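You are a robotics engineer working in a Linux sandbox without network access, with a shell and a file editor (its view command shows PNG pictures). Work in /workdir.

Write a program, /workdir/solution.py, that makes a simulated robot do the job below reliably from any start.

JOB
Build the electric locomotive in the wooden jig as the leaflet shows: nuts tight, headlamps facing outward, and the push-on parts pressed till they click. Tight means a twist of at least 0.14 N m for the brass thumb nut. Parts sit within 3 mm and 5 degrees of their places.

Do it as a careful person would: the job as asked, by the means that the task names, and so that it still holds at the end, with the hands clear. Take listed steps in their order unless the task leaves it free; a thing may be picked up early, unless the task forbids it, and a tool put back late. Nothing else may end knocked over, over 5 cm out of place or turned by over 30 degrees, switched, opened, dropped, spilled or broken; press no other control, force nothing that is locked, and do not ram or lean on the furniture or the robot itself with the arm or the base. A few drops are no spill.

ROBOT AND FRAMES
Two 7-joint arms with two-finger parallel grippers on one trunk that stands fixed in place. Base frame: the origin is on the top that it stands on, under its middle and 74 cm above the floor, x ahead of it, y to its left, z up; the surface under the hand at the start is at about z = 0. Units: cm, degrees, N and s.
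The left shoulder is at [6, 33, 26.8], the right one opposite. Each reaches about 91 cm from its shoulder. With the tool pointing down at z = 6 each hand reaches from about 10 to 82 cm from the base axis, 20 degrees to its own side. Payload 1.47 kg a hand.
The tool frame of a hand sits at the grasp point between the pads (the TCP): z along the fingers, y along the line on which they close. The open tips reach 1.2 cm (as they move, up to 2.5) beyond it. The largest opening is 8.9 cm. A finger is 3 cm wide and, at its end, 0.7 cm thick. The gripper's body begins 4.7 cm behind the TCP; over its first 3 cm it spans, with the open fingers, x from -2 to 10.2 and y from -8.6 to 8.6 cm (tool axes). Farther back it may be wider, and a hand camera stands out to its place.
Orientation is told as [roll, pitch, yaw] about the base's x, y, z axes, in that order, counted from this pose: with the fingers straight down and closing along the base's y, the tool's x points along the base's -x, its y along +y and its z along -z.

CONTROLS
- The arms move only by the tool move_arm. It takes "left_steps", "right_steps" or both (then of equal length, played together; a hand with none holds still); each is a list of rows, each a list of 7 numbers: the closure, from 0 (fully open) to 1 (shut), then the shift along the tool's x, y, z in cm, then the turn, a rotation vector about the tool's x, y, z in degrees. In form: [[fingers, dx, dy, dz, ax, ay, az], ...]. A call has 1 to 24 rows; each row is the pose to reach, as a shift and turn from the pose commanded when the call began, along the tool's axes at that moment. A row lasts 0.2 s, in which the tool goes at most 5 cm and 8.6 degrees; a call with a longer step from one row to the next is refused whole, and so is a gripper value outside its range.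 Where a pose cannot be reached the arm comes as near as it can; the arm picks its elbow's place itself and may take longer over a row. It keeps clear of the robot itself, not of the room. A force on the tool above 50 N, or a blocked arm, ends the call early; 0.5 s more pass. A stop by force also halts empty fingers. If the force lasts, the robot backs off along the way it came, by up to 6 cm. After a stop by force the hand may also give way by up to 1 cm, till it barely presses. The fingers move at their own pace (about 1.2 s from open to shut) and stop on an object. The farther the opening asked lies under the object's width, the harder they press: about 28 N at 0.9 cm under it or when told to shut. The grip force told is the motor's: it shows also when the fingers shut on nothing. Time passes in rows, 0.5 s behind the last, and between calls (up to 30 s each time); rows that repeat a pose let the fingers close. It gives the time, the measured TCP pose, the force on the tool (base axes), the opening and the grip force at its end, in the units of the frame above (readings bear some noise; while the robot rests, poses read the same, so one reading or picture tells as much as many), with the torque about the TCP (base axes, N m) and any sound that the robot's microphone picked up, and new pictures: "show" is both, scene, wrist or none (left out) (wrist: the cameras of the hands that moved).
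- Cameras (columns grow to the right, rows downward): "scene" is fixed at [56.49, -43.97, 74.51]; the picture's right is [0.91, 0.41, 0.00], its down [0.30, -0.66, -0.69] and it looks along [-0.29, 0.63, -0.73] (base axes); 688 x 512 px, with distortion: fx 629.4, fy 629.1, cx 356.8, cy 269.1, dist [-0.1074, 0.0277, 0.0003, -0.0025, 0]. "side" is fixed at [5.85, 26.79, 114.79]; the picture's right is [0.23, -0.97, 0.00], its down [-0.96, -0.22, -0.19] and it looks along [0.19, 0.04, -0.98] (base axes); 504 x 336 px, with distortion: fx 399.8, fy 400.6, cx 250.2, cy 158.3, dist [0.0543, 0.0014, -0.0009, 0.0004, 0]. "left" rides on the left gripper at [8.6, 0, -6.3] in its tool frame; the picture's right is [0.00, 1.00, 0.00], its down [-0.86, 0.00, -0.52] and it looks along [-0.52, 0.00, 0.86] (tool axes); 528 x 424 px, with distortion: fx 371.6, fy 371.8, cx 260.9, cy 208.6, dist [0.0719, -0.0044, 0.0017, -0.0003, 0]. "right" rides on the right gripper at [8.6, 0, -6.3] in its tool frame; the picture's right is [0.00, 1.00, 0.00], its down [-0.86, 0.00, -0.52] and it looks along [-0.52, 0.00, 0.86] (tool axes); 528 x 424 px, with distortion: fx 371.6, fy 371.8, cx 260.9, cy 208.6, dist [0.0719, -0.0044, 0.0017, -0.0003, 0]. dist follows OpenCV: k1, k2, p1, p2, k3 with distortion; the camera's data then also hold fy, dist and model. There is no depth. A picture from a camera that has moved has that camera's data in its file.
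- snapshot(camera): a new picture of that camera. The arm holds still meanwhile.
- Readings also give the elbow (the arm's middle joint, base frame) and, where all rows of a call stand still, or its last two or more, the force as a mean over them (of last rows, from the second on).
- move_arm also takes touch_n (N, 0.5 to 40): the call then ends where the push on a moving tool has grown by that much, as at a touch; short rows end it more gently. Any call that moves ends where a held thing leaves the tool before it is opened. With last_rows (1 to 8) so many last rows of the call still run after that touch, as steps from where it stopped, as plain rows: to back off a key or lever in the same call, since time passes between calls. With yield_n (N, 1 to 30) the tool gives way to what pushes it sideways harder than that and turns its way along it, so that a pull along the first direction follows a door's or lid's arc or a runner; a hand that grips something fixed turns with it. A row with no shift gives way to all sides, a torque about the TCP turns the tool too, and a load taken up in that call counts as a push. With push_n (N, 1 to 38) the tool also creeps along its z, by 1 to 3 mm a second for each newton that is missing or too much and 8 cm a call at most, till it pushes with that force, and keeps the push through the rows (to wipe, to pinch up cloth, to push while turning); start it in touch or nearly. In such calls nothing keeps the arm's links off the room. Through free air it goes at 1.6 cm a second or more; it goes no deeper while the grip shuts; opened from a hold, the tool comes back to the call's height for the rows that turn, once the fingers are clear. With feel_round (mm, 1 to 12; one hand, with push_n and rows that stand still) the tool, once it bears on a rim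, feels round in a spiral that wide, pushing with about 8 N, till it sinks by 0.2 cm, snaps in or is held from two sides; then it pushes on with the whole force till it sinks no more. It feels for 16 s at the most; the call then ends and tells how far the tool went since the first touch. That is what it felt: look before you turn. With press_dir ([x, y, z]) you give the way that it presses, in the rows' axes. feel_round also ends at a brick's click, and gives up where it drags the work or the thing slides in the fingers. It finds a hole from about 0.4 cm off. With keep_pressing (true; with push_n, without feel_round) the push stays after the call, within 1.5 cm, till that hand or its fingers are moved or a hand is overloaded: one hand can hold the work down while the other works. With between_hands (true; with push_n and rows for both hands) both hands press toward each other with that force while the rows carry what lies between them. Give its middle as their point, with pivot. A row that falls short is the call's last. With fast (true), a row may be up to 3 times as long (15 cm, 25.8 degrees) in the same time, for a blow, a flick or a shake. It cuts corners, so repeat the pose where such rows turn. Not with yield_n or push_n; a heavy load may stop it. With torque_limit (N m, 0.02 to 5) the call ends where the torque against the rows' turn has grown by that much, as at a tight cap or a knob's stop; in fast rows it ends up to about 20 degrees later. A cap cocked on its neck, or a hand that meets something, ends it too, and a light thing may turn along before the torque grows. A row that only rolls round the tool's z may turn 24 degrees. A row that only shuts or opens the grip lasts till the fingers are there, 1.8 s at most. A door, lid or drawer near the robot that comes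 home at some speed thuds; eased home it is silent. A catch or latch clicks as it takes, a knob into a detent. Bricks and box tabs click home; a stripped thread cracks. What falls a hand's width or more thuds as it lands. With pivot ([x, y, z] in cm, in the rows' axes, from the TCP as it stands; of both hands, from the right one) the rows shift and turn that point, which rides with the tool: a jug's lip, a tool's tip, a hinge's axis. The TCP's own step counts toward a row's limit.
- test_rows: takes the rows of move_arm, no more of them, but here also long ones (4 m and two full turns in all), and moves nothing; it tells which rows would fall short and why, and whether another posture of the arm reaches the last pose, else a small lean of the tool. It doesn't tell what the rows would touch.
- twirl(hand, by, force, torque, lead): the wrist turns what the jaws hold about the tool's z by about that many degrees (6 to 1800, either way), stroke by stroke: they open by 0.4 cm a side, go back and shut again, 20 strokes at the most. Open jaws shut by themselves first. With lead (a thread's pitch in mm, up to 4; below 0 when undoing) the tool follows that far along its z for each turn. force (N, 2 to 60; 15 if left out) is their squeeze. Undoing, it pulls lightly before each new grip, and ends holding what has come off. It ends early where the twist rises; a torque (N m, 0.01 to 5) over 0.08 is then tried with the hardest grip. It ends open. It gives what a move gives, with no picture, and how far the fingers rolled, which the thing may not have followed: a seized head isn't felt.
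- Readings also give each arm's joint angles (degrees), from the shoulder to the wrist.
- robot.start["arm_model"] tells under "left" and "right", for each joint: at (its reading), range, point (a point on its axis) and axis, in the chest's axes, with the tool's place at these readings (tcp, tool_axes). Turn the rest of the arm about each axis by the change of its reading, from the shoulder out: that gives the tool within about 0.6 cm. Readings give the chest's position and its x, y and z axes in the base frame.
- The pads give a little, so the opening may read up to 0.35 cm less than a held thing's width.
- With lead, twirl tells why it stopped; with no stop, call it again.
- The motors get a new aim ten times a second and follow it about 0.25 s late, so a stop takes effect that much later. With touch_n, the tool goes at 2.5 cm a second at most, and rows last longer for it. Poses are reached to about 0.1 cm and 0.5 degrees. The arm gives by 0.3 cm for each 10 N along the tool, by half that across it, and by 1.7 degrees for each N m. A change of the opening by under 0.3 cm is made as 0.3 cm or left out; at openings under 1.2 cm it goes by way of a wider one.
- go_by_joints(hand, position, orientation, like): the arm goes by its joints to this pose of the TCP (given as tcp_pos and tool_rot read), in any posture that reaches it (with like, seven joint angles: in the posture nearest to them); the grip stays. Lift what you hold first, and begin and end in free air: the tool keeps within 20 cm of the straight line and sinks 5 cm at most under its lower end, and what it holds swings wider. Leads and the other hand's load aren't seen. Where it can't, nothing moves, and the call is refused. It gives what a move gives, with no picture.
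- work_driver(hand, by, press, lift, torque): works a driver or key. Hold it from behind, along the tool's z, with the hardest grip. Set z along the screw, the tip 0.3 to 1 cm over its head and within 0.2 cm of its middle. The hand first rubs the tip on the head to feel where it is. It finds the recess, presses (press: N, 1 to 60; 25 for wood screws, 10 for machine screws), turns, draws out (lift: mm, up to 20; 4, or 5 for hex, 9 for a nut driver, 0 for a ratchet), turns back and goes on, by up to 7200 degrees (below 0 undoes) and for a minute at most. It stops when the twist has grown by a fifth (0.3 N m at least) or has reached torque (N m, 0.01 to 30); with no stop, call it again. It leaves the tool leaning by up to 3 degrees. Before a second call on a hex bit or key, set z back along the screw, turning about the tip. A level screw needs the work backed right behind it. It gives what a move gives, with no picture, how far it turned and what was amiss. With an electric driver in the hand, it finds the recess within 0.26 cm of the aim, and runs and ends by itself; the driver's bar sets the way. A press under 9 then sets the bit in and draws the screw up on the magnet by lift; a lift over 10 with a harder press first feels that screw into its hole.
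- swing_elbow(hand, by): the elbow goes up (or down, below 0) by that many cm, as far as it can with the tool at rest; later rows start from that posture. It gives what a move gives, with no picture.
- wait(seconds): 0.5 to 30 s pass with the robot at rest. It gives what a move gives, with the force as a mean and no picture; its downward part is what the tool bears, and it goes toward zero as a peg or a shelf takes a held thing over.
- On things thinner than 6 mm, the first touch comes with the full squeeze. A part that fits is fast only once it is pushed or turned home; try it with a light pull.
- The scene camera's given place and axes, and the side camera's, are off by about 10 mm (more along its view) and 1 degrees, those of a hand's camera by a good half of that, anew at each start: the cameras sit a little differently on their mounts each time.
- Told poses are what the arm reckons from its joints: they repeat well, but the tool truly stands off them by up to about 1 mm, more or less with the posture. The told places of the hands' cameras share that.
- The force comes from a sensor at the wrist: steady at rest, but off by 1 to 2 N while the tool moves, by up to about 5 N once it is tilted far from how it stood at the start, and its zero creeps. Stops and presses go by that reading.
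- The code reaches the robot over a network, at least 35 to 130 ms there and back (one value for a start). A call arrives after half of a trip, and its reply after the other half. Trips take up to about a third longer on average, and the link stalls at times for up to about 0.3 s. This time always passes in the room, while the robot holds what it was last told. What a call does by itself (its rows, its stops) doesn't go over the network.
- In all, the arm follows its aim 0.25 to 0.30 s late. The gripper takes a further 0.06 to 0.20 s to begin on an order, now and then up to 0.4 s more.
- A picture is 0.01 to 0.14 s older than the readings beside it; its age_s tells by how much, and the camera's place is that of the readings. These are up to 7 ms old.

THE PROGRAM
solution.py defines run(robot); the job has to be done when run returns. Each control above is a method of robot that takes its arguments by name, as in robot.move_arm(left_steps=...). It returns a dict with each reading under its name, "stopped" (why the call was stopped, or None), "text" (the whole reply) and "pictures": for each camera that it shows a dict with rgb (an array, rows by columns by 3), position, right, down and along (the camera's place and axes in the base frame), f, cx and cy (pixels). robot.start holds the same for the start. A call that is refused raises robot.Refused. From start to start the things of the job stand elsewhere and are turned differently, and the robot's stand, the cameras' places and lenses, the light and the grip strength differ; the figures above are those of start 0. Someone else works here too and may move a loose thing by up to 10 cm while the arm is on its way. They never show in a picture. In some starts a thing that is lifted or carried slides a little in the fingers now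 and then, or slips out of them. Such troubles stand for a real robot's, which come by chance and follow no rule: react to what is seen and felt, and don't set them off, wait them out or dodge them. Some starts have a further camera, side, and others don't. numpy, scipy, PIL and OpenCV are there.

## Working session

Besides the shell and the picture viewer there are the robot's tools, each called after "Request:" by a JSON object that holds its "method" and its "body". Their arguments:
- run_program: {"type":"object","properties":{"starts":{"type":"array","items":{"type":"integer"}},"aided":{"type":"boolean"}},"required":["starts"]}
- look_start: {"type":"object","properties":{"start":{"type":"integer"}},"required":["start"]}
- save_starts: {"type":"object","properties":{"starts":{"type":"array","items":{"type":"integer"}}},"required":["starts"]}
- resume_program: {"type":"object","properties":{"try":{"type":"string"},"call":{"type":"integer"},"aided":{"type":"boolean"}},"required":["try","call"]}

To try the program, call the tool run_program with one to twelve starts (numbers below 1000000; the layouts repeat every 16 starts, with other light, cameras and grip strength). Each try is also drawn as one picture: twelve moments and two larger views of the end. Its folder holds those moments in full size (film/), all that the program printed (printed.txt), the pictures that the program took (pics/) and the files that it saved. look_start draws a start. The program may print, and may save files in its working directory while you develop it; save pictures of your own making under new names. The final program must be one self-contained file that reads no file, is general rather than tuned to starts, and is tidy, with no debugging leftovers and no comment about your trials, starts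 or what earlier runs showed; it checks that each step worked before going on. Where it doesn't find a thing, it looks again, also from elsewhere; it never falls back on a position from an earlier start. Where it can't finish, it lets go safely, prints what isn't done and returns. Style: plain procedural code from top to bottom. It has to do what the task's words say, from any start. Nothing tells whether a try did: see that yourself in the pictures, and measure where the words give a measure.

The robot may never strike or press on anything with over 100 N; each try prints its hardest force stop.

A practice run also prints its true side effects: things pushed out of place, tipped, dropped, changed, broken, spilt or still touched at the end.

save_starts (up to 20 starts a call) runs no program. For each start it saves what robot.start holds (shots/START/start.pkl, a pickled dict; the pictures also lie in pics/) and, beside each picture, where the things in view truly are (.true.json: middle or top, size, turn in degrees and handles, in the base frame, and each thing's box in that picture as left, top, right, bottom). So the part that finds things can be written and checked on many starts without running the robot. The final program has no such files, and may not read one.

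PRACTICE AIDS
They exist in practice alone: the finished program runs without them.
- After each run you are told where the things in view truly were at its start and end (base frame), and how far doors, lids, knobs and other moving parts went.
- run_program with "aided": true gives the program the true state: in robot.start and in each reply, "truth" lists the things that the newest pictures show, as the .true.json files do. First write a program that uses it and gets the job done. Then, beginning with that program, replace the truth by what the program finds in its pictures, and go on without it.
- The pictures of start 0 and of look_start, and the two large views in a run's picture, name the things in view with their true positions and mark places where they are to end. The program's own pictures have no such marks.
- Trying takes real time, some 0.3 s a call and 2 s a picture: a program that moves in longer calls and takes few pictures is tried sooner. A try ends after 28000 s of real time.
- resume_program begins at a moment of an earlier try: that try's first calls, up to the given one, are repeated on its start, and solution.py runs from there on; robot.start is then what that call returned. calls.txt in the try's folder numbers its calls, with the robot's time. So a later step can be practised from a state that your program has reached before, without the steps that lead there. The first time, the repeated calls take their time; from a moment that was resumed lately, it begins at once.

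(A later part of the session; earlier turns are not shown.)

```bash
cd /workdir; cat src/a_base.py src/b_solid.py src/c_parts.py
```

```text
"""Builds the model locomotive of the leaflet in its wooden jig.

The hand cameras map the table and are calibrated on the jig. Every part is then located by fitting a
geometric model to the pictures, picked up, checked in the hand, put on by feel and checked in its seat.
Units are cm, degrees and N. A pose is a 4 x 4 matrix.
"""
from functools import cache

import cv2
import numpy as np
from scipy.optimize import minimize
from scipy.spatial.transform import Rotation

HANDS = ("left", "right")
DOWN = np.diag([-1.0, 1.0, -1.0])
UP = np.array([0.0, 0.0, 1.0])
inv = np.linalg.inv
norm = np.linalg.norm
state = {}


# ---------------------------------------------------------------- poses

def pose(position=(0, 0, 0), turn=(0, 0, 0)):
    """A pose from a position and a rotation vector."""
    T = np.eye(4)
    T[:3, :3] = Rotation.from_rotvec(turn, degrees=True).as_matrix()
    T[:3, 3] = position
    return T


def flat(x, y, z=0.0, yaw=0.0):
    return pose((x, y, z), (0, 0, yaw))


def raised(T, height):
    return flat(0, 0, height) @ T


def tool(position, yaw, tilt=0.0):
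    """A hand pose with the fingers down; a positive tilt leans the wrist away from the camera."""
    T = flat(*position, yaw) @ pose(turn=(0, tilt, 0))
    T[:3, :3] = T[:3, :3] @ DOWN
    return T


def apply(T, points):
    return np.asarray(points) @ T[:3, :3].T + T[:3, 3]


def gap(A, B):
    """Shift and rotation vector from pose A to pose B, in the axes of A."""
    D = inv(A) @ B
    return np.r_[D[:3, 3], Rotation.from_matrix(D[:3, :3]).as_rotvec(degrees=True)]


def yaw_of(T):
    """The turn about the vertical of a hand or of an upright part."""
    return np.degrees(np.arctan2(-T[..., 0, 1], T[..., 1, 1]))


def lean_of(T):
    return np.degrees(np.arccos(np.clip(T[2, 2], -1, 1)))


def wrap(angle, period=360):
    return (angle + period / 2) % period - period / 2


def unit(v):
    return v / (norm(v, axis=-1, keepdims=True) + 1e-12)


# ---------------------------------------------------------------- solid models

def bar(axis, outline, start, end, paint, taper=1.0):
    """A convex solid: an outline in the two other axes, drawn out along one. With no length it is a mark."""
    outline = np.array(outline, float)
    top = outline.mean(0) + (outline - outline.mean(0)) * taper
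    k = "xyz".index(axis)
    mark = start == end
    start -= 0.004 * np.sign(end) * mark
    return [(np.insert(outline, k, start, axis=1), np.insert(top, k, end, axis=1), paint, mark)]


def rectangle(u0, u1, v0, v1):
    return [(u0, v0), (u1, v0), (u1, v1), (u0, v1)]


def box(x0, x1, y0, y1, z0, z1, paint):
    return bar("z", rectangle(x0, x1, y0, y1), z0, z1, paint)


def arc(u, v, radius, first, last, count):
    a = np.radians(np.linspace(first, last, count))
    return list(zip(u + radius * np.cos(a), v + radius * np.sin(a)))


def rod(axis, u, v, radius, start, end, paint, taper=1.0):
    sides = 28 if radius > 0.545 else 14
    return bar(axis, arc(u, v, radius, 0, 360, sides + 1)[:-1], start, end, paint, taper)


def pin(x, y, radius, foot, top, paint):
    return rod("z", x, y, radius, foot, top - 0.15, paint) + rod("z", x, y, radius, top - 0.15, top, paint, 0.6)


def wire(start, end, paint):
    along = unit(np.subtract(end, start))
    side = unit(np.cross(along, UP))
    ring = np.array(arc(0, 0, 0.06, 0, 315, 8)) @ np.array([side, np.cross(along, side)])
    return [(ring + start, ring + end, paint, False)]


def mirrored(axes, solids):
    for axis in axes:
        flip = np.where(np.arange(3) == "xyz".index(axis), -1, 1)
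        solids = solids + [(low * flip, high * flip, paint, mark) for low, high, paint, mark in solids]
    return solids


def depths(model, points):
    """How far each point lies outside each solid of a model (below 0 inside)."""
    return np.maximum.reduceat(points @ model["normals"].T - model["levels"], model["firsts"], axis=1)


def build_model(solids, spacing=0.15):
    """Face planes, points along the edges and points on the surface of a set of convex solids."""
    normals, levels, firsts, edges, skin = [], [], [], [], []
    for number, (low, high, paint, mark) in enumerate(solids):
        n = len(low)
        middle = (low + high).mean(0) / 2
        faces = [np.array([low[i], low[(i + 1) % n], high[(i + 1) % n], high[i]]) for i in range(n)] + [low, high]
        centres = np.array([face.mean(0) for face in faces])
        areas = np.array([np.cross(face, np.roll(face, -1, 0)).sum(0) / 2 for face in faces])
        out = unit(areas) * np.sign(((centres - middle) * areas).sum(1, keepdims=True))
        firsts.append(len(normals))
        normals += list(out)
        levels += list((out * centres).sum(1))
        lines = [(high[i], high[(i + 1) % n], i, n + 1) for i in range(n)]
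        if not mark:
            lines += [(low[i], low[(i + 1) % n], i, n) for i in range(n)]
            lines += [(low[i], high[i], i, (i - 1) % n) for i in range(n)]
        for a, b, f, g in lines:
            count = int(np.ceil(norm(b - a) / spacing))
            along = unit(b - a)
            inward = [unit(centres[k] - a - along * ((centres[k] - a) @ along)) for k in (f, g)]
            facts = np.r_[along, out[n + 1 if mark else f], out[g], inward[0], inward[1], number, norm(b - a) / count]
            edges += [np.r_[a + (b - a) * (k + 0.5) / count, facts] for k in range(count)]
        for k in [n + 1] if mark else range(n + 2):
            face = faces[k]
            count = max(1, int(norm(areas[k]) / (1.5 * spacing) ** 2))
            fans = np.cumsum(norm(np.cross(face - centres[k], np.roll(face, -1, 0) - centres[k]), axis=1))
            u, v = (np.arange(count) + 0.5) / count, (np.arange(count) * 0.618 + 0.45) % 1
            i = np.searchsorted(fans, u * fans[-1])
            w = ((u * fans[-1] - np.r_[0, fans][i]) / np.diff(np.r_[0, fans])[i])[:, None]
            rim = face[i] * (1 - w) + face[(i + 1) % len(face)] * w
            points = centres[k] + (rim - centres[k]) * np.sqrt(v)[:, None]
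            skin.append(np.c_[points, np.tile(np.r_[out[k], number, norm(areas[k]) / count], (count, 1))])
    corners = [np.vstack(solid[:2]) for solid in solids]
    model = dict(normals=np.array(normals), levels=np.array(levels), firsts=np.array(firsts), corners=corners,
                 paints=np.array([solid[2] for solid in solids]), marks=np.array([solid[3] for solid in solids]),
                 low=np.vstack(corners).min(0), high=np.vstack(corners).max(0))
    edges, skin = np.array(edges), np.vstack(skin)
    owner = edges[:, 18].astype(int)
    others = (np.arange(len(solids)) != owner[:, None]) & ~model["marks"]
    alike = model["paints"] == model["paints"][owner][:, None]
    real, bare = model["marks"][owner], []
    for out, inward in ((edges[:, 6:9], edges[:, 12:15]), (edges[:, 9:12], edges[:, 15:18])):
        def within(rise, run):
            return (depths(model, edges[:, :3] + 0.012 * out * rise + 0.03 * inward * run) < 0) & others
        bare.append(~within(1, 1).any(1))
        real = real | bare[-1] & ((~(within(-1, -1) & alike).any(1)) | within(1, -1).any(1))
    sharp = ((edges[:, 6:9] * edges[:, 9:12]).sum(1) < 0.85) | model["marks"][owner]
    edges[~bare[0], 6:9], edges[~bare[1], 9:12] = edges[~bare[0], 9:12], edges[~bare[1], 6:9]
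    edges = edges[real]
    model.update(edge=edges[:, :3], along=edges[:, 3:6], side_a=edges[:, 6:9], side_b=edges[:, 9:12],
                 owner=owner[real], length=edges[:, 19], sharp=sharp[real])
    owner = skin[:, 6].astype(int)
    covering = np.where(model["marks"], np.arange(len(solids)) > owner[:, None], np.arange(len(solids)) != owner[:, None])
    under = depths(model, skin[:, :3] + 0.003 * skin[:, 3:6]) < np.where(model["marks"], 0.02, 0)
    skin = skin[~(under & covering).any(1)]
    model.update(skin=skin[:, :3], facing=skin[:, 3:6], skin_owner=skin[:, 6].astype(int), area=skin[:, 7])
    model["limits"] = np.float32([PAINTS[paint] for paint in model["paints"]])[model["skin_owner"]]
    return model


def hidden(model, points, eye, owner=None):
    """Which points a model hides from an eye, all in the model's axes."""
    ray = eye - points
    start = points + 0.03 * unit(ray)
    with np.errstate(divide="ignore", invalid="ignore"):
        a, b = (model["low"] - start) / ray, (model["high"] - start) / ray
    near = np.minimum(a, b).max(1).clip(0) < np.maximum(a, b).min(1).clip(None, 1)
    normals, levels = model["normals"].astype(np.float32), model["levels"].astype(np.float32)
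    here = start[near].astype(np.float32) @ normals.T - levels
    there = normals @ eye.astype(np.float32) - levels
    with np.errstate(divide="ignore", invalid="ignore"):
        cross = here / (here - there)
    enter = np.maximum.reduceat(np.where(here > 0, np.where(there > 0, 2, cross), 0), model["firsts"], axis=1)
    leave = np.minimum.reduceat(np.where((here <= 0) & (there > 0), cross, 1), model["firsts"], axis=1)
    hit = (enter < leave) & ~model["marks"]
    if owner is not None:
        hit[np.arange(len(hit)), owner[near]] = False
    near[near] = hit.any(1)
    return near


# ---------------------------------------------------------------- the parts
# Each stands upright on z = 0 with x along the locomotive; bonnet, coupling and lamp face +x.

def shape_finger():
    pad = arc(1.13, -0.45, 0.34, 0, 90, 4) + arc(-1.13, -0.45, 0.34, 90, 180, 4) + [(-1.46, -3.6), (1.46, -3.6)]
    plate = arc(1.13, -0.37, 0.44, 0, 90, 4) + arc(-1.13, -0.37, 0.44, 90, 180, 4) + [(-1.56, -4.0), (1.56, -4.0)]
    return (bar("y", pad, 0, 0.22, "black") + bar("y", plate, 0.22, 0.71, "black")
            + box(-0.85, 0.85, 0.71, 1.34, -5.0, -1.15, "black"))


def shape_leaflet():
    return bar("y", [(0, 0), (18.3, 0), (18.3, 26.3), (14.0, 26.3)], -21.0, 21.0, "paper")


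def shape_jig():
    cheek = [(1.25, 2.55), (1.88, 2.55), (1.88, 3.75), (1.55, 3.75), (1.25, 3.15)]
    stop = [(8.45, 2.55), (9.08, 2.55), (9.08, 3.75), (8.75, 3.75), (8.45, 3.15)]
    return (box(-11.5, 11.5, -3.8, 3.8, 0, 1.2, "beech")
            + mirrored("x", box(6.2, 9.08, -1.88, 1.88, 1.2, 2.55, "beech") + bar("y", stop, -1.18, 1.18, "beech"))
            + mirrored("xy", bar("x", cheek, 6.2, 8.22, "beech") + rod("z", 10.4, 2.7, 0.38, 1.25, 1.25, "steel")))


def shape_chassis():
    inner = [(1.4, 0.75), (3.36, 0.75), (3.36, 2.15), (3.1, 2.8), (1.4, 2.8)]
    outer = [(3.84, 0.75), (5.0, 0.75), (5.0, 2.8), (4.1, 2.8), (3.84, 2.15)]
    return (box(-5.0, 5.0, -0.9, 0.9, 0, 0.3, "grey") + box(-2.2, 2.2, -0.9, 0.9, 0.3, 1.2, "grey")
            + mirrored("y", box(-5.0, 5.0, 0.9, 1.2, 0, 0.75, "grey") + box(-1.4, 1.4, 0.9, 1.2, 0.75, 1.52, "grey"))
            + mirrored("xy", bar("y", inner, 0.9, 1.2, "grey") + bar("y", outer, 0.9, 1.2, "grey"))
            + mirrored("x", box(5.0, 8.4, -1.2, 1.2, 0, 2.8, "grey") + box(2.2, 2.4, -0.9, 0.9, 0.3, 1.92, "grey")
                       + pin(6.4, 0, 0.25, 2.8, 5.5, "steel")))


def shape_wheelset():
    wheel = (rod("y", 0, 1.45, 1.45, 1.44, 1.52, "steel") + rod("y", 0, 1.45, 1.3, 1.52, 1.9, "steel")
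             + rod("y", 0, 1.45, 1.12, 1.9, 1.9, "red") + rod("y", 0, 1.45, 0.78, 1.44, 1.25, "black", 0.3))
    return (mirrored("y", wheel) + rod("y", 0, 1.45, 0.2, -1.25, 1.25, "steel")
            + rod("y", 0, 1.45, 0.78, -0.25, 0.25, "brass"))


def shape_motor():
    can = [(0.85, 0.3), (0.85, 1.7), (0.6, 2.0), (-0.6, 2.0), (-0.85, 1.7), (-0.85, 0.3), (-0.6, 0), (0.6, 0)]
    end = (bar("x", can, 1.71, 1.99, "black") + rod("x", 0, 1.0, 0.1, 1.99, 2.9, "steel")
           + rod("x", 0, 1.0, 0.38, 2.9, 4.5, "brass"))
    return bar("x", can, -1.71, 1.71, "steel") + mirrored("x", end) + box(-0.9, 0.9, -0.35, 0.35, 2.0, 2.0, "brass")


def shape_footplate():
    end = (box(2.42, 10.0, -2.9, 2.9, 1.0, 1.4, "black") + rod("z", 6.4, 0, 0.29, 1.4, 1.4, "dark")
           + bar("y", [(3.3, 1.4), (3.65, 1.4), (3.55, 1.9), (3.4, 1.9)], -1.91, 1.91, "black")
           + bar("y", [(8.5, 1.4), (8.85, 1.4), (8.75, 1.9), (8.6, 1.9)], -1.91, 1.91, "black")
           + box(9.7, 10.0, -2.9, 2.9, 0, 1.0, "red") + box(10.0, 11.3, -0.6, 0.6, 0.05, 0.38, "black")
           + pin(10.75, 0, 0.19, 0.38, 1.3, "steel"))
    side = (box(-2.42, 2.42, 1.01, 2.9, 1.0, 1.4, "black") + box(-9.7, 9.7, 2.7, 2.9, 0.5, 1.0, "black")
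            + pin(0, 1.55, 0.19, 1.4, 2.2, "brass")
            + bar("x", [(2.15, 1.4), (2.5, 1.4), (2.41, 1.9), (2.25, 1.9)], -2.65, 2.65, "black"))
    buffer = rod("x", 2.05, 0.62, 0.18, 10.0, 10.55, "black") + rod("x", 2.05, 0.62, 0.41, 10.55, 10.74, "black")
    return mirrored("x", end) + mirrored("y", side) + mirrored("xy", buffer)


def shape_disc():
    return rod("z", 0, 0, 1.7, 0, 1.4, "grey") + rod("z", 0, 0, 0.28, 1.4, 1.4, "dark")


def shape_nut():
    return rod("z", 0, 0, 1.1, 0, 1.1, "brass") + rod("z", 0, 0, 0.28, 1.1, 1.1, "dark")


def shape_board():
    pads = box(0.65, 0.85, 1.4, 1.82, 1.0, 1.0, "steel") + box(0.95, 1.15, 1.4, 1.82, 1.0, 1.0, "steel")
    end = box(-1.3, 1.3, 1.05, 2.05, 0, 0.86, "black") + box(-0.4, 0.4, 1.29, 1.86, 1.0, 1.0, "black")
    return (box(-1.3, 1.3, -2.05, 2.05, 0.86, 1.0, "green") + mirrored("y", end) + mirrored("xy", pads)
            + pin(0, 0, 0.2, 1.0, 1.7, "brass"))


def shape_speaker():
    return (rod("z", 0, 0, 0.8, 0, 0.9, "steel") + rod("z", 0, 0, 1.1, 0.9, 1.4, "black")
            + rod("z", 0, 0, 1.1, 1.4, 1.4, "steel") + rod("z", 0, 0, 0.94, 1.4, 1.4, "black"))


def shape_cab():
    def windows(axis, face, spans):
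        return sum((bar(axis, rectangle(a, b, 3.5, 4.67), face, face, "dark") for a, b in spans), [])
    side = (box(-2.95, 2.95, 2.55, 2.8, 0, 2.72, "red") + box(-2.95, 2.95, 2.55, 2.8, 2.72, 5.2, "cream")
            + windows("y", 2.8, [(-2.5, -1.04), (-0.73, 0.73), (1.04, 2.5)]))
    end = (box(2.7, 2.95, -2.55, 2.55, 0, 2.72, "red") + box(2.7, 2.95, -2.55, 2.55, 2.72, 5.2, "cream")
           + windows("x", 2.95, [(-2.14, -0.25), (0.25, 2.14)]))
    return mirrored("y", side) + mirrored("x", end)


def shape_bonnet():
    shell = [(-2.2, 0), (2.2, 0)] + arc(1.4, 2.45, 0.8, 0, 90, 5) + arc(-1.4, 2.45, 0.8, 90, 180, 5)
    return (bar("x", shell, -3.1, 3.1, "red") + pin(2.02, 0, 0.2, 3.25, 3.9, "brass")
            + bar("x", rectangle(-1.3, 1.3, 0.9, 2.6), 3.1, 3.1, "dark")
            + mirrored("y", bar("y", rectangle(-3.05, 3.05, 0.45, 0.75), 2.2, 2.2, "cream")))


def shape_coupling():
    return (box(-0.6, 0.6, -0.6, 0.6, 0, 1.5, "iron") + rod("z", 0, 0, 0.22, 1.5, 1.5, "dark")
            + box(0.6, 1.8, -0.17, 0.17, 0, 0.44, "iron") + box(1.43, 1.8, -0.17, 0.17, 0.44, 1.0, "iron")
            + box(1.15, 1.43, -0.17, 0.17, 0.7, 1.0, "iron"))


def shape_roof():
    vault = [(-2.9, 0.7), (2.9, 0.7), (2.9, 0.97), (2.03, 1.28), (0.9, 1.45), (-0.9, 1.45), (-2.03, 1.28), (-2.9, 0.97)]
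    return (box(-2.65, 2.65, -2.5, 2.5, 0, 0.7, "grey") + bar("x", vault, -3.3, 3.3, "grey")
            + box(-2.0, 2.0, -1.4, 1.4, 1.2, 2.1, "grey") + mirrored("x", pin(1.1, 0, 0.2, 2.1, 2.7, "steel")))


def shape_pantograph():
    base = [(1.1, 0), (1.1, 0.9), (0.95, 1.1), (-0.95, 1.1), (-1.1, 0.9), (-1.1, 0)]
    arms = (wire((0.68, 0.89, 1.1), (2.15, 0.89, 1.9), "steel") + wire((2.15, 0.89, 1.9), (0, 0.56, 3.04), "steel")
            + wire((0.19, 1.2, 3.2), (0.19, 1.7, 2.95), "red"))
    end = wire((0.19, -1.2, 3.2), (0.19, 1.2, 3.2), "red") + wire((2.15, -0.89, 1.9), (2.15, 0.89, 1.9), "steel")
    return (bar("x", base, -1.8, 1.8, "red") + mirrored("x", end + rod("z", 1.1, 0, 0.22, 1.1, 1.1, "dark"))
            + mirrored("xy", arms))


def shape_lamp():
    return (box(-0.58, 0.58, -0.58, 0.58, 0, 0.82, "black") + rod("x", 0, 1.4, 0.6, -0.48, 0.61, "black")
            + rod("x", 0, 1.4, 0.6, -0.48, -0.8, "black", 0.5) + rod("x", 0, 1.4, 0.64, 0.61, 0.72, "brass")
            + rod("x", 0, 1.4, 0.49, 0.72, 0.72, "cream") + rod("z", 0, 0, 0.22, -0.001, -0.001, "dark"))


# Lowest and highest brightness, yellowness and redness of each paint, against the table's wood.
PAINTS = dict(black=(-9, -0.25, -0.5, 0.25, -0.13, 0.1), iron=(-1.6, 0.15, -0.5, 0.15, -0.13, 0.06),
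              grey=(-1.1, 9, -0.5, -0.06, -0.13, 0.05), steel=(-1.0, 9, -0.5, 0.15, -0.11, 0.07),
              brass=(-0.8, 9, 0.08, 9, -0.3, 0.06), red=(-9, 0.3, -9, 9, 0.06, 9), green=(-9, 0.3, -9, 9, -9, -0.15),
              cream=(-1.2, 9, -0.22, 0.15, -0.1, 0.15), dark=(-9, -0.1, -9, 9, -9, 9),
              beech=(-0.8, 0.4, -0.1, 0.25, 0.028, 0.2), paper=(-1.0, 9, -0.5, -0.08, -0.12, 0.06))
MODELS = {name[6:]: build_model(make(), 0.5 if name == "shape_leaflet" else 0.15)
          for name, make in list(globals().items()) if name.startswith("shape_")}


def middle(kind, T):
    return apply(T, (MODELS[kind]["low"] + MODELS[kind]["high"]) / 2)


def extent(kind):
    return MODELS[kind]["high"] - MODELS[kind]["low"]
```

```bash
cd /workdir; cat src/d_fit.py src/e_arm.py
```

```text
# ---------------------------------------------------------------- fitting models to pictures

def told_pose(picture):
    T = pose(picture["position"])
    T[:3, :3] = Rotation.from_matrix(np.array([picture[k] for k in ("right", "down", "along")]).T).as_matrix()
    return T


def make_view(hand, picture, opening):
    return dict(hand=hand, rgb=np.ascontiguousarray(picture["rgb"], np.uint8), opening=opening,
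                tool=told_pose(picture) @ inv(state["told mount"][hand]),
                focal=np.array([picture["f"], picture.get("fy", picture["f"])]),
                centre=np.array([picture["cx"], picture["cy"]]), dist=np.array(picture.get("dist", np.zeros(5)), float))


def focal(view):
    return view["focal"] * state["zoom"][view["hand"]]


def camera(view):
    return view["tool"] @ state["mount"][view["hand"]]


def project(view, points):
    """Pixels of points in the base frame; those behind or far beside the camera land outside the picture."""
    q = apply(inv(camera(view)), points)
    x, y = (np.clip(q[..., k] / np.maximum(q[..., 2], 1e-3), -1.5, 1.5) for k in (0, 1))
    k1, k2, p1, p2, k3 = view["dist"]
    r = x * x + y * y
    stretch = 1 + r * (k1 + r * (k2 + r * k3))
    u = x * stretch + 2 * p1 * x * y + p2 * (r + 2 * x * x)
    v = y * stretch + 2 * p2 * x * y + p1 * (r + 2 * y * y)
    return np.stack([u, v], -1) * focal(view) + view["centre"]


def ground(view, pixels, height=0.0):
    """Where the rays through pixels meet a level plane."""
    lens = np.eye(3)
    lens[[0, 1], [0, 1]], lens[:2, 2] = focal(view), view["centre"]
    xy = cv2.undistortPoints(np.array(pixels, float).reshape(-1, 1, 2), lens, view["dist"]).reshape(-1, 2)
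    C = camera(view)
    rays = np.c_[xy, np.ones(len(xy))] @ C[:3, :3].T
    return C[:3, 3] + rays * ((height - C[2, 3]) / np.minimum(rays[:, 2:], -1e-3))


def inside(view, pixels, margin=2):
    return ((pixels > margin) & (pixels < np.array(view["rgb"].shape[1::-1]) - 1 - margin)).all(-1)


def sample(image, pixels):
    grid = pixels.astype(np.float32).reshape(-1, pixels.shape[-2], 2)
    found = cv2.remap(image, grid, None, cv2.INTER_LINEAR, borderMode=cv2.BORDER_REPLICATE)
    return found.reshape(pixels.shape[:-1] + image.shape[2:])


def tip_depth(opening):
    """How far the fingertips reach beyond the TCP."""
    return np.sqrt(5.5 ** 2 - (opening / 2 - 0.9) ** 2) - 3.0


def finger_poses(view):
    shift = (0, view["opening"] / 2, tip_depth(view["opening"]))
    return [view["tool"] @ flat(0, 0, 0, yaw) @ pose(shift) for yaw in (0, 180)]


def in_sight(view, points, blockers):
    """Which points in the base frame lie in the picture, behind neither the fingers nor other things."""
    eye = camera(view)[:3, 3]
    seen = inside(view, project(view, points), 4)
    for kind, T in list(blockers) + [("finger", F) for F in finger_poses(view)]:
        back = inv(T)
        seen[seen] = ~hidden(MODELS[kind], apply(back, points[seen]), apply(back, eye))
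    return seen


def thinned(chosen, most):
    return chosen[np.linspace(0, len(chosen) - 1, most).astype(int)] if len(chosen) > most else chosen


def visible_edges(view, model, T, blockers=(), most=900):
    eye = apply(inv(T), camera(view)[:3, 3])
    ray = unit(eye - model["edge"])
    a, b = (model["side_a"] * ray).sum(1), (model["side_b"] * ray).sum(1)
    facing = np.where(model["sharp"], (a > 0) | (b > 0), a * b < 0) & (np.abs((model["along"] * ray).sum(1)) < 0.96)
    chosen = thinned(np.flatnonzero(facing), most)
    chosen = chosen[in_sight(view, apply(T, model["edge"][chosen]), blockers)]
    return chosen[~hidden(model, model["edge"][chosen], eye, model["owner"][chosen])]


def contrast(view):
    """The picture as brightness and two strengthened colour differences."""
    if "contrast" not in view:
        mix = np.array([[0.4, 0.45, 0.15], [1.3, -1.3, 0], [0, 0.9, -0.9]], np.float32)
        image = cv2.transform(view["rgb"].astype(np.float32), mix)
        image[..., 1:] = cv2.GaussianBlur(image[..., 1:], (0, 0), 0.7)
        view["contrast"] = image
    return view["contrast"]


def edge_offsets(view, points, along, reach):
    """Searches across edges: the distance in pixels to the likeliest step, its strength and the way across."""
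    pixels = project(view, points)
    tangent = unit(project(view, points + 0.02 * along) - pixels)
    across = np.c_[-tangent[:, 1], tangent[:, 0]]
    steps = np.arange(-reach - 1.5, reach + 1.6, 0.5)
    line = pixels[:, None] + steps[:, None] * across[:, None]
    profile = sum(sample(contrast(view), line + side * tangent[:, None]) for side in (-1.2, 0, 1.2)) / 3
    slope = norm(profile[:, 3:] - profile[:, :-3], axis=2)
    before, peak, after = slope[:, :-2], slope[:, 1:-1], slope[:, 2:]
    spot = steps[2:-3] + 0.25 + 0.25 * (after - before) / np.maximum(2 * peak - before - after, 1e-3)
    strength = peak / (profile[:, 2:-3, 0] + 45)
    merit = np.where((peak >= before) & (peak > after), np.minimum(strength, 0.2) * np.exp(-(spot / reach) ** 2), 0)
    best = np.arange(len(points)), merit.argmax(1)
    found = merit[best] > 0
    return np.where(found, spot[best], reach), strength[best] * found, across


def pixel_rates(view, points, across, frame):
    """Pixels that points move across their edges for each cm and degree that they move in the axes of a frame."""
    C = camera(view)
    q = apply(inv(C), points)
    n = across * focal(view) / q[:, 2:]
    rate = np.c_[n, -(n * q[:, :2]).sum(1) / q[:, 2]] @ C[:3, :3].T @ frame[:3, :3]
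    return np.c_[rate, np.radians(np.cross(apply(inv(frame), points), rate))]


def trust(strength):
    return np.clip((strength - 0.03) / 0.07, 0, 1)


def solve_robustly(rates, offsets, weights, reach, stiffness, away):
    """The step that fits most edges, held by a spring towards where the estimate began."""
    step = np.zeros(rates.shape[1])
    for scale in (reach, reach / 2, reach / 3, reach / 4):
        w = weights / (1 + ((offsets - rates @ step) / max(scale, 0.35)) ** 2) ** 2
        information = rates.T @ (rates * w[:, None]) + stiffness
        step = np.linalg.solve(information, rates.T @ (w * offsets) - stiffness @ away)
    return step


def refine(solids, views, spread, reaches, blockers=(), most=900, axes=np.eye(4)):
    """Fits the edges of pairs of kind and pose to views, moving all of them as one.

    spread is how far they may shift and turn along the given axes, reaches how many pixels each round searches.
    Returns the change of pose and the share of the visible edges that the pictures show.
    """
    frame, change, away = axes.copy(), np.eye(4), np.zeros(6)
    frame[:3, 3] = np.mean([middle(kind, T) for kind, T in solids], 0)
    stiffness = np.diag(np.array(spread, float) ** -2)
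    for turn, reach in enumerate(reaches):
        moved = [(kind, change @ T) for kind, T in solids]
        if turn in (0, len(reaches) - 2):
            chosen = [(view, k, visible_edges(view, MODELS[kind], T, moved[:k] + moved[k + 1:] + list(blockers), most))
                      for view in views for k, (kind, T) in enumerate(moved)]
        rows = []
        for view, k, i in chosen:
            model, T = MODELS[moved[k][0]], moved[k][1]
            if len(i) > 5:
                points = apply(T, model["edge"][i])
                offsets, strength, across = edge_offsets(view, points, model["along"][i] @ T[:3, :3].T, reach)
                rows.append(np.c_[pixel_rates(view, points, across, frame), offsets, trust(strength),
                                  model["length"][i] / model["length"][i].mean()])
        if not rows:
            return change, 0.0
        rates, offsets, trusted, lengths = (np.vstack(rows)[:, k] for k in (slice(6), 6, 7, 8))
        step = solve_robustly(rates, offsets, trusted * lengths, reach, stiffness, away)
        away += step
        change = frame @ pose(step[:3], step[3:]) @ inv(frame) @ change
    leeway = 0.7 + 0.02 * norm(rates[:, :3], axis=1)
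    return change, np.average(trusted * np.exp(-((offsets - rates @ step) / leeway) ** 2), weights=lengths)


def calibrate(views, things, reaches):
    """Fits the cameras' mounts and focal lengths, together with the things' poses, to those things and the fingers."""
    count = 14 + 6 * (len(things) + len(views))
    spread = np.r_[np.tile([0.6, 0.6, 1.2, 0.6, 0.6, 0.6, 0.006], 2), np.tile([2, 2, 0.03, 0.05, 0.05, 10], len(things)),
                   np.tile([0.04, 0.04, 0.04, 0.06, 0.06, 0.06], len(views))]
    away = np.zeros(count)
    away[:14] = np.ravel([np.r_[gap(state["told mount"][h], state["mount"][h]), state["zoom"][h] - 1] for h in HANDS])
    for reach in reaches:
        rates, facts = [], []
        for v, view in enumerate(views, len(things)):
            seen = [(t, thing["kind"], thing["pose"]) for t, thing in enumerate(things)]
            for t, kind, T in seen + [(None, "finger", F) for F in finger_poses(view)]:
                model = MODELS[kind]
                i = visible_edges(view, model, T, most=1500 if kind == "jig" else 400)
                if len(i) < 10:
                    continue
                points = apply(T, model["edge"][i])
                offsets, strength, across = edge_offsets(view, points, model["along"][i] @ T[:3, :3].T, reach)
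                block, first = np.zeros((len(i), count), np.float32), 7 * HANDS.index(view["hand"])
                block[:, first:first + 6] = -pixel_rates(view, points, across, camera(view))
                block[:, first + 6] = ((project(view, points) - view["centre"]) * across).sum(1)
                if t is not None:
                    block[:, 14 + 6 * t:20 + 6 * t] = pixel_rates(view, points, across, pose(T[:3, 3]))
                    block[:, 14 + 6 * v:20 + 6 * v] = -pixel_rates(view, points, across, view["tool"])
                rates.append(block)
                facts.append(np.c_[offsets, trust(strength) * (0.1 if t is None else 1)])
        step = solve_robustly(np.vstack(rates), *np.vstack(facts).T, reach, np.diag(spread ** -2), away)
        away += step
        for hand, change in zip(HANDS, step[:14].reshape(2, 7)):
            state["mount"][hand] = state["mount"][hand] @ pose(change[:3], change[3:6])
            state["zoom"][hand] += change[6]
        changes = [pose(change[:3], change[3:]) for change in step[14:].reshape(-1, 6)]
        for thing, change in zip(things, changes):
            here = pose(thing["pose"][:3, 3])
            thing["pose"] = here @ change @ inv(here) @ thing["pose"]
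        for view, change in zip(views, changes[len(things):]):
            view["tool"] = view["tool"] @ change


# ---------------------------------------------------------------- the arms

WIDEST = 8.89


class Trouble(Exception):
    """A step did not go as planned."""


def command(name, **arguments):
    try:
        reply = getattr(state["robot"], name)(**arguments)
    except state["robot"].Refused as refusal:
        raise Trouble(f"{name} was refused: {refusal}")
    if "left_tcp_pos" in reply:
        state["reading"] = reply
    return reply


def reading(hand, name):
    return np.array(state["reading"][f"{hand}_{name}"], float)


def hand_pose(hand):
    T = pose(reading(hand, "tcp_pos"))
    T[:3, :3] = Rotation.from_euler("xyz", reading(hand, "tool_rot"), degrees=True).as_matrix() @ DOWN
    return T


def side_of(hand):
    return 1 if hand == "left" else -1


def other(hand):
    return HANDS[hand == "left"]


def shoulder(hand):
    return np.add(state["arms"][hand]["point"][0], state["chest"])


def forward(hand, angles):
    """For rows of joint angles: the tool's poses, and a point and the axis of each joint."""
    arm = state["arms"][hand]
    turns = np.radians(np.atleast_2d(angles) - arm["at"])[..., None, None]
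    T, points, axes = pose(state["chest"]), [], []
    for joint, (point, axis) in enumerate(zip(np.array(arm["point"]), unit(np.array(arm["axis"])))):
        K = np.cross(np.eye(3), axis)
        step = np.tile(np.eye(4), (len(turns), 1, 1))
        step[:, :3, :3] += np.sin(turns[:, joint]) * K + (1 - np.cos(turns[:, joint])) * (K @ K)
        step[:, :3, 3] = point - step[:, :3, :3] @ point
        T = T @ step
        points.append(T[:, :3, :3] @ point + T[:, :3, 3])
        axes.append(T[:, :3, :3] @ axis)
    grasp = pose(arm["tcp"])
    grasp[:3, :3] = np.transpose(arm["tool_axes"])
    return T @ grasp, np.stack(points, 1), np.stack(axes, 1)


def inverse(hand, poses, near=None):
    """Joint angles with the elbow up for tool poses, and the strain of each posture (infinite if out of reach)."""
    poses = np.reshape(poses, (-1, 4, 4))
    low, high = np.transpose(state["arms"][hand]["range"])
    wrist = poses[:, :3, 3] - 25 * poses[:, :3, 2] - shoulder(hand)
    bearing, radius = np.degrees(np.arctan2(wrist[:, 1], wrist[:, 0])), norm(wrist[:, :2], axis=1)
    q = np.zeros((len(poses), 7))
    q[:, 0] = -side_of(hand) * bearing
    q[:, 1] = np.interp(radius, [20, 45, 70], [-50, 0, 55])
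    q[:, 3] = np.interp(radius, [20, 45, 70], [165, 125, 40])
    q[:, 5] = 180 - q[:, 1] - q[:, 3]
    q[:, 6] = side_of(hand) * wrap(yaw_of(poses) - bearing - 180)
    if near is not None:
        q[:] = near
    for _ in range(22):
        T, points, axes = forward(hand, q)
        twist = Rotation.from_matrix(poses[:, :3, :3] @ T[:, :3, :3].transpose(0, 2, 1)).as_rotvec()
        error = np.c_[poses[:, :3, 3] - T[:, :3, 3], 30 * twist]
        J = np.concatenate([np.cross(axes, T[:, None, :3, 3] - points), 30 * axes], 2)
        excess = np.radians(q - np.clip(q, low + 20, high - 20))
        spring = np.where(excess != 0, 0.3, 0.0)
        pull = spring * excess
        spring[:, 2] += 0.02
        pull[:, 2] += 0.02 * np.radians(q[:, 2])
        damped = J @ J.transpose(0, 2, 1) + (spring + 0.05)[:, :, None] * np.eye(7)
        step = np.degrees(np.linalg.solve(damped, J @ error[..., None] - pull[..., None])[..., 0])
        q = np.clip(q + step * np.minimum(1, 20 / (np.abs(step).max(1, keepdims=True) + 1e-9)), low + 3, high - 3)
    spare = np.minimum(q - low, high - q)
    spare[:, 3] = np.minimum(spare[:, 3], q[:, 3] - 18)
    strain = (np.clip(1 - spare / 35, 0, None) ** 2).sum(1) * 3 + (q[:, 2] / 40) ** 2 + (q[:, 4] / 90) ** 2
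    return q, np.where((norm(error, axis=1) < 0.1) & (spare.min(1) > 7), strain, np.inf)


def glide(hand, goal, step=4.5, hold=0, **options):
    """Moves the tool in a straight line; options go to move_arm."""
    way = gap(hand_pose(hand), goal)
    count = int(max(1, np.ceil(norm(way[:3]) / step), np.ceil(norm(way[3:]) / 8)))
    if count + hold > 24:
        reply = glide(hand, hand_pose(hand) @ pose(way[:3] / 2, way[3:] / 2), step, **options)
        return reply if reply["stopped"] else glide(hand, goal, step, hold, **options)
    rows = [[state["closure"][hand], *(way * min(k / count, 1)).tolist()] for k in range(1, count + hold + 1)]
    return command("move_arm", **{hand + "_steps": rows}, **options)


def set_fingers(hand, opening):
    state["closure"][hand] = float(np.clip(1 - opening / WIDEST, 0, 1))
    command("move_arm", **{hand + "_steps": [[state["closure"][hand], 0, 0, 0, 0, 0, 0]] * 2})
    return float(reading(hand, "opening"))


def look(hand):
    command("wait", seconds=0.5)
    return make_view(hand, command("snapshot", camera=hand)["pictures"][hand], float(reading(hand, "opening")))
```

```bash
cd /workdir; cat src/f_room.py src/g_move.py src/h_map.py
```

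```text
# ---------------------------------------------------------------- keeping clear

CELL = 0.25
CORNER = np.array([-36.0, -84.0])
GRID = CORNER + CELL * (np.stack(np.meshgrid(np.arange(512), np.arange(800), indexing="ij"), -1) + 0.5)
TALL = 200.0
BALLS = np.array([5.5, 5.5, 9.5, 6.5, 6.5, 7.5, 6.5, 6.5, 6.5, 7.0, 5.0, 6.0, 4.5, 3.0])


def cells(points, size=CELL):
    i = np.floor((points[..., :2] - CORNER) / size).astype(np.int32)
    return tuple(np.clip(i[..., k], 0, int(GRID.shape[k] * CELL / size) - 1) for k in (0, 1))


def spread(heights, size, count):
    """A height map grown sideways and upward, cell by cell."""
    layers = []
    for k in range(count):
        heights = cv2.dilate(heights, cv2.getStructuringElement(cv2.MORPH_CROSS if k % 2 else cv2.MORPH_RECT, (3, 3)))
        layers.append(np.where(heights > 0, heights + np.float32(k * size), 0).astype(np.float16))
    return np.stack(layers, -1)


def stamp(heights, kind, T):
    points = apply(T, np.vstack([MODELS[kind]["skin"], MODELS[kind]["edge"]]))
    np.maximum.at(heights, cells(points), points[:, 2])


def on_the_table():
    return [thing for thing in state["things"] if not any(held and held[0] is thing for held in state["held"].values())]


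def obstacles(but=None):
    """The heights of all that stands on the table, finely for the hand and coarsely for the arm."""
    heights = state["clutter"].copy()
    for thing in on_the_table():
        if thing is not but:
            stamp(heights, thing["kind"], thing["pose"])
    coarse = heights.reshape(len(heights) // 4, 4, -1, 4).max((1, 3))
    return spread(heights, CELL, 10), spread(coarse, 1.0, 14)


def room(layers, size, points):
    """How far points stay from the obstacles, as far as the layers tell."""
    return (points[..., 2, None] > layers[cells(points, size)]).sum(-1) * size


def lattice(xs, ys, zs):
    return np.stack(np.meshgrid(xs, ys, zs), -1).reshape(-1, 3)


def finger_points(opening):
    tip, half = tip_depth(opening), opening / 2
    one = np.vstack([lattice(np.linspace(-1.5, 1.5, 7), [half, half + 0.7], [tip]),
                     lattice([-1.5, 1.5], [half, half + 0.7], tip - np.arange(0.5, 4.1, 0.7)),
                     lattice([-0.9, -0.3, 0.3, 0.9], [half + 1.4], [tip - 1.1, tip - 2.5, tip - 4])])
    return np.vstack([one, one * [1, -1, 1]])


def body_points(opening):
    knuckle, depth = np.interp(opening, [0, WIDEST], [5.6, 8.6]), np.interp(opening, [0, WIDEST], [-4.2, -6.0])
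    links = [(x, y, z) for x in (-1.3, 0, 1.3) for y, z in np.linspace((opening / 2 + 1.4, tip_depth(opening) - 4),
                                                                       (knuckle, depth), 5)]
    one = np.vstack([links, lattice([-2, 0, 2], np.linspace(0, 5.2, 5), [-4.5]),
                     lattice([-3.6, 3.6], [0, 2.6, 5.2], [-11, -14]), lattice([-5.5, -3.1], [0, 1.3, 2.6], [-8.1, -11.6]),
                     lattice([4, 5.6, 7.2, 9, 10.8], [0, 1.3], [-6.2, -9.5])])
    return np.vstack([one, one * [1, -1, 1]])


def carried(poses, points):
    return np.einsum("nab,kb->nka", poses[:, :3, :3], points) + poses[:, None, :3, 3]


def balls(hand, angles):
    """The middles of balls of radius BALLS that cover an arm from its foot to the camera."""
    T, joints, _ = forward(hand, angles)
    top, upper, elbow, wrist = (joints[:, k] for k in (0, 2, 3, 4))
    links = [top - 20 * UP, top - 12 * UP, top, (top + upper) / 2, upper, elbow,
             (2 * elbow + wrist) / 3, (elbow + 2 * wrist) / 3, wrist]
    ends = carried(T, np.array([(0, 0, -24), (0, 0, -16), (0, 0, -9), (0, 0, -2), (9, 0, -8)]))
    return np.concatenate([np.stack(links, 1), ends], 1)


def arm_room(hand, angles, maps, other_angles):
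    """How far the arm stays from the room, from itself and from the other arm."""
    own, beside = balls(hand, angles), balls(other(hand), other_angles)
    apart = norm(own[:, 3:, None] - beside, axis=-1) - BALLS[3:, None] - BALLS
    folded = norm(own[:, 8:, None] - own[:, None, :4], axis=-1) - BALLS[8:, None] - BALLS[:4]
    around = np.minimum(room(maps[1], 1.0, own[:, 3:11]), own[:, 3:11, 2]) - BALLS[3:11]
    return np.minimum.reduce([apart.min((1, 2)) - 2, folded.min((1, 2)) + 1, around.min(1)])


def hand_room(poses, points, maps, floor):
    """How far points that ride with the tool stay from obstacles; 0 where they come lower than floor."""
    points = carried(poses, points)
    return np.where(points[..., 2] > floor, room(maps[0], CELL, points), 0).min(1)


# ---------------------------------------------------------------- moving through free air

def load_points(hand):
    """Points on the fingers and on what they hold, in the tool's axes."""
    points = finger_points(float(reading(hand, "opening")))
    if state["held"][hand]:
        thing, grip = state["held"][hand]
        skin = MODELS[thing["kind"]]["skin"]
        points = np.vstack([points, apply(grip, skin[thinned(np.arange(len(skin)), 400)])])
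    return points


def sweep(stops):
    """Closely spaced joint angles on the way through the given ones."""
    return np.vstack([np.linspace(a, b, 2 + int((np.abs(b - a) * [1, 1, 0.5, 0.7, 0.4, 0.4, 0.2]).max() / 1.2))
                      for a, b in zip(stops, stops[1:])])


def way_is_clear(hand, stops, maps):
    """Whether the way by the joints keeps its distance, or at least as much of it as its two ends have."""
    angles = sweep(stops)
    poses = forward(hand, angles)[0]
    for gaps, wanted in ((arm_room(hand, angles, maps, reading(other(hand), "joint angles")), 2.0),
                         (hand_room(poses, load_points(hand), maps, 1.0), 1.5),
                         (hand_room(poses, body_points(float(reading(hand, "opening"))), maps, 1.0), 2.0)):
        first = gaps[0] if gaps[0] < 0 else np.clip(gaps[0], 0.25, wanted)
        last = np.clip(gaps[-1], 0.25, wanted)
        between = max(min(first, last), 0.25)
        if (gaps + 0.01 < np.interp(np.linspace(0, 4, len(gaps)), [0, 1, 3, 4], [first, between, between, last])).any():
            return False
    return True


def at_height(T, height):
    return raised(T, max(0.0, height - T[2, 3]))


def around_shoulder(hand, bearing, radius, height):
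    place = shoulder(hand)[:2] + radius * np.array([np.cos(np.radians(bearing)), np.sin(np.radians(bearing))])
    return tool((*place, height), bearing + 180)


def bearing_of(hand, T):
    x, y = T[:2, 3] - shoulder(hand)[:2]
    return np.degrees(np.arctan2(y, x))


def find_way(hand, goal, maps):
    """The lowest clear way to a pose: straight up, by the joints, straight down. None if there is none."""
    start, now = hand_pose(hand), reading(hand, "joint angles")
    for detour in (False, True):
        for height in (0, 8, 10, 12, 14, 16, 19, 22, 26, 30, 36):
            stops = [at_height(start, height), at_height(goal, height), goal]
            if detour:
                stops[1:1] = [around_shoulder(hand, bearing_of(hand, T), 35, max(T[2, 3], 12)) for T in stops[:2]]
            angles, strain = inverse(hand, stops)
            lift, reached = inverse(hand, stops[0], now)
            angles[0], strain[0] = (lift[0], reached[0]) if height > start[2, 3] else (now, 0)
            if np.isfinite(strain).all() and way_is_clear(hand, angles[:-1], maps):
                if arm_room(hand, sweep(angles[-2:]), maps, reading(other(hand), "joint angles")).min() > 0:
                    return stops[:-1], angles[:-1]
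    return None


def checked(hand, reply, goal):
    if reply["stopped"] or norm(gap(hand_pose(hand), goal) * [1, 1, 1, 0.2, 0.2, 0.2]) > 1.0:
        raise Trouble(f"the {hand} arm stopped on its way: {reply['stopped']}")


def jump(hand, goal, angles):
    turn = Rotation.from_matrix(goal[:3, :3] @ DOWN).as_euler("xyz", degrees=True)
    checked(hand, command("go_by_joints", hand=hand, position=goal[:3, 3].tolist(), orientation=turn.tolist(),
                          like=angles.tolist()), goal)


def travel(hand, goal):
    way = find_way(hand, goal, obstacles())
    if way is None:
        raise Trouble(f"the {hand} arm has no clear way")
    stops, angles = way
    if stops[0][2, 3] > hand_pose(hand)[2, 3] + 0.2:
        checked(hand, glide(hand, stops[0]), stops[0])
    for stop, before, after in zip(stops[1:], angles, angles[1:]):
        pieces = 1 + int(abs(after[0] - before[0]) / 55)
        for between in np.linspace(before, after, pieces + 1)[1:-1]:
            jump(hand, forward(hand, between)[0][0], between)
        jump(hand, stop, after)
    if stops[-1][2, 3] > goal[2, 3] + 0.01:
        checked(hand, glide(hand, goal, step=3.0), goal)


def parking(hand):
    return around_shoulder(hand, 15 if hand == "left" else -45, 27, 50)


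def park(hand):
    if norm(hand_pose(hand)[:3, 3] - parking(hand)[:3, 3]) > 2:
        travel(hand, parking(hand))


def camera_at(hand, position, yaw, tilt):
    T = tool(position, yaw, tilt)
    T[:3, 3] -= T[:3, :3] @ state["mount"][hand][:3, 3]
    return T


# ---------------------------------------------------------------- telling the table from what stands on it

def tints(view):
    """The picture as logarithms of brightness, yellowness and redness."""
    logs = np.log(cv2.GaussianBlur(view["rgb"].astype(np.float32), (0, 0), 0.7) + 4)
    return cv2.transform(logs, np.array([[0, 1, 0], [0, 1, -1], [1, -1.3, 0.3]], np.float32))


def learn_wood(views):
    """The commonest yellowish tint in one camera's pictures."""
    found = np.vstack([tints(view)[:280:4, ::4].reshape(-1, 3) for view in views])
    found = found[(found[:, 1] > 0.24) & (found[:, 0] > 4.0)]
    middle = np.median(found, 0)
    for width in (3, 2, 1, 1, 1):
        middle = np.median(found[(np.abs(found - middle) < np.array([0.5, 0.06, 0.02]) * width).all(1)], 0)
    return middle


def silhouette(view, solids):
    """Which pixels the given pairs of kind and pose cover."""
    mask = np.zeros(view["rgb"].shape[:2], np.uint8)
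    for kind, T in solids:
        corners = MODELS[kind]["corners"]
        pixels = np.rint(8 * project(view, apply(T, np.vstack(corners)))).astype(np.int32)
        for solid in np.split(pixels, np.cumsum([len(c) for c in corners])[:-1]):
            cv2.fillConvexPoly(mask, cv2.convexHull(solid), 1, shift=3)
    return mask


def finger_mask(view):
    return silhouette(view, [("finger", F) for F in finger_poses(view)])


def find_fingers(views):
    """Shifts a camera's mount until the fingers cover what stays dark in all its pictures."""
    hand = views[0]["hand"]
    brightest = np.max([view["rgb"][220:-10, :, 1] for view in views], 0)
    dark = cv2.threshold(brightest, 0, 1, cv2.THRESH_BINARY_INV + cv2.THRESH_OTSU)[1]

    def mismatch(shift):
        state["mount"][hand] = state["told mount"][hand] @ pose(shift)
        return np.count_nonzero(finger_mask(views[0])[220:-10] != dark)
    options = dict(initial_simplex=np.vstack([np.zeros(3), 0.5 * np.eye(3)]), xatol=0.02, fatol=20)
    mismatch(minimize(mismatch, np.zeros(3), method="Nelder-Mead", options=options).x)


def colours(view):
    """Tints as differences from the table's, with its light and shade taken out; also marks the bare table."""
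    if "colours" not in view:
        found = tints(view) - state["wood"][view["hand"]].astype(np.float32)
        light, yellow, red = cv2.split(found)
        glare = np.clip(view["rgb"][..., 0] - np.float32(215), 0, None) / 40
        alike = (yellow > -0.1 - 0.04 * glare) & (yellow < 0.17) & (red < 0.1) & (red > -0.045 - 0.06 * glare)
        alike &= cv2.morphologyEx(light, cv2.MORPH_GRADIENT, np.ones((5, 5), np.uint8)) < 0.3
        weight = (alike & (light > -0.9)).astype(np.float32)
        total, count = (cv2.GaussianBlur(cv2.resize(a, None, fx=0.25, fy=0.25, interpolation=cv2.INTER_AREA), (0, 0), 5)
                        for a in (weight * light, weight))
        found[..., 0] -= cv2.resize((total - 0.001) / (count + 0.01), light.shape[::-1])
        found[view["rgb"][..., 1] > 246, 1:] = np.nan
        view["fingers"] = view["covered"] = cv2.dilate(finger_mask(view), np.ones((7, 7), np.uint8)) > 0
        bare = alike & (found[..., 0] > -0.45) & (found[..., 0] < 0.25) & ~view["fingers"]
        view["bare"] = cv2.medianBlur(bare.astype(np.uint8), 3) > 0
        view["colours"] = found
    return view["colours"]


def fits(found, limits):
    """Whether colours lie within a paint's limits. Glare has no tint and is judged by its brightness."""
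    return ~((found < limits[..., 0::2]) | (found > limits[..., 1::2])).any(-1)


def lookup(view, points):
    """Which points a view shows, and their rows and columns."""
    pixels = project(view, points)
    column, row = (np.rint(pixels[..., k]).astype(np.int32).clip(0, view["rgb"].shape[1 - k] - 1) for k in (0, 1))
    return inside(view, pixels) & ~view["fingers"][row, column], (row, column)


def tally(views, points, mask="bare"):
    """In how many views each point is seen, and in how many of them it lies within a mask."""
    seen, within = np.zeros((2,) + points.shape[:-1], np.uint8)
    for view in views:
        colours(view)
        shown, pixels = lookup(view, points)
        shown &= norm(points - camera(view)[:3, 3], axis=-1) < 85
        seen += shown
        within += shown & view[mask][pixels]
    return seen, within


FLOOR = np.dstack([GRID, np.zeros(GRID.shape[:2])])[::2, ::2]


def largest_patch(mask):
    mask = cv2.morphologyEx(mask.astype(np.uint8), cv2.MORPH_OPEN, np.ones((7, 7), np.uint8))
    labels = cv2.connectedComponents(mask)[1]
    return (labels == np.bincount(labels.ravel(), mask.ravel()).argmax()) & (mask > 0)


def find_walls(views):
    """How far ahead and to the left the table is known to reach."""
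    top = largest_patch(tally(views, FLOOR)[1] > 0)
    return FLOOR[top.sum(1) > 24, 0, 0].max(initial=55) - 0.5, FLOOR[0, top.sum(0) > 24, 1].max(initial=50) - 0.5


def fixtures(far, left):
    """A height map of the walls and of the robot's post."""
    return np.float32(TALL) * ((GRID[..., 0] > far) | (GRID[..., 1] > left) | (norm(GRID, axis=-1) < 5.5))
```

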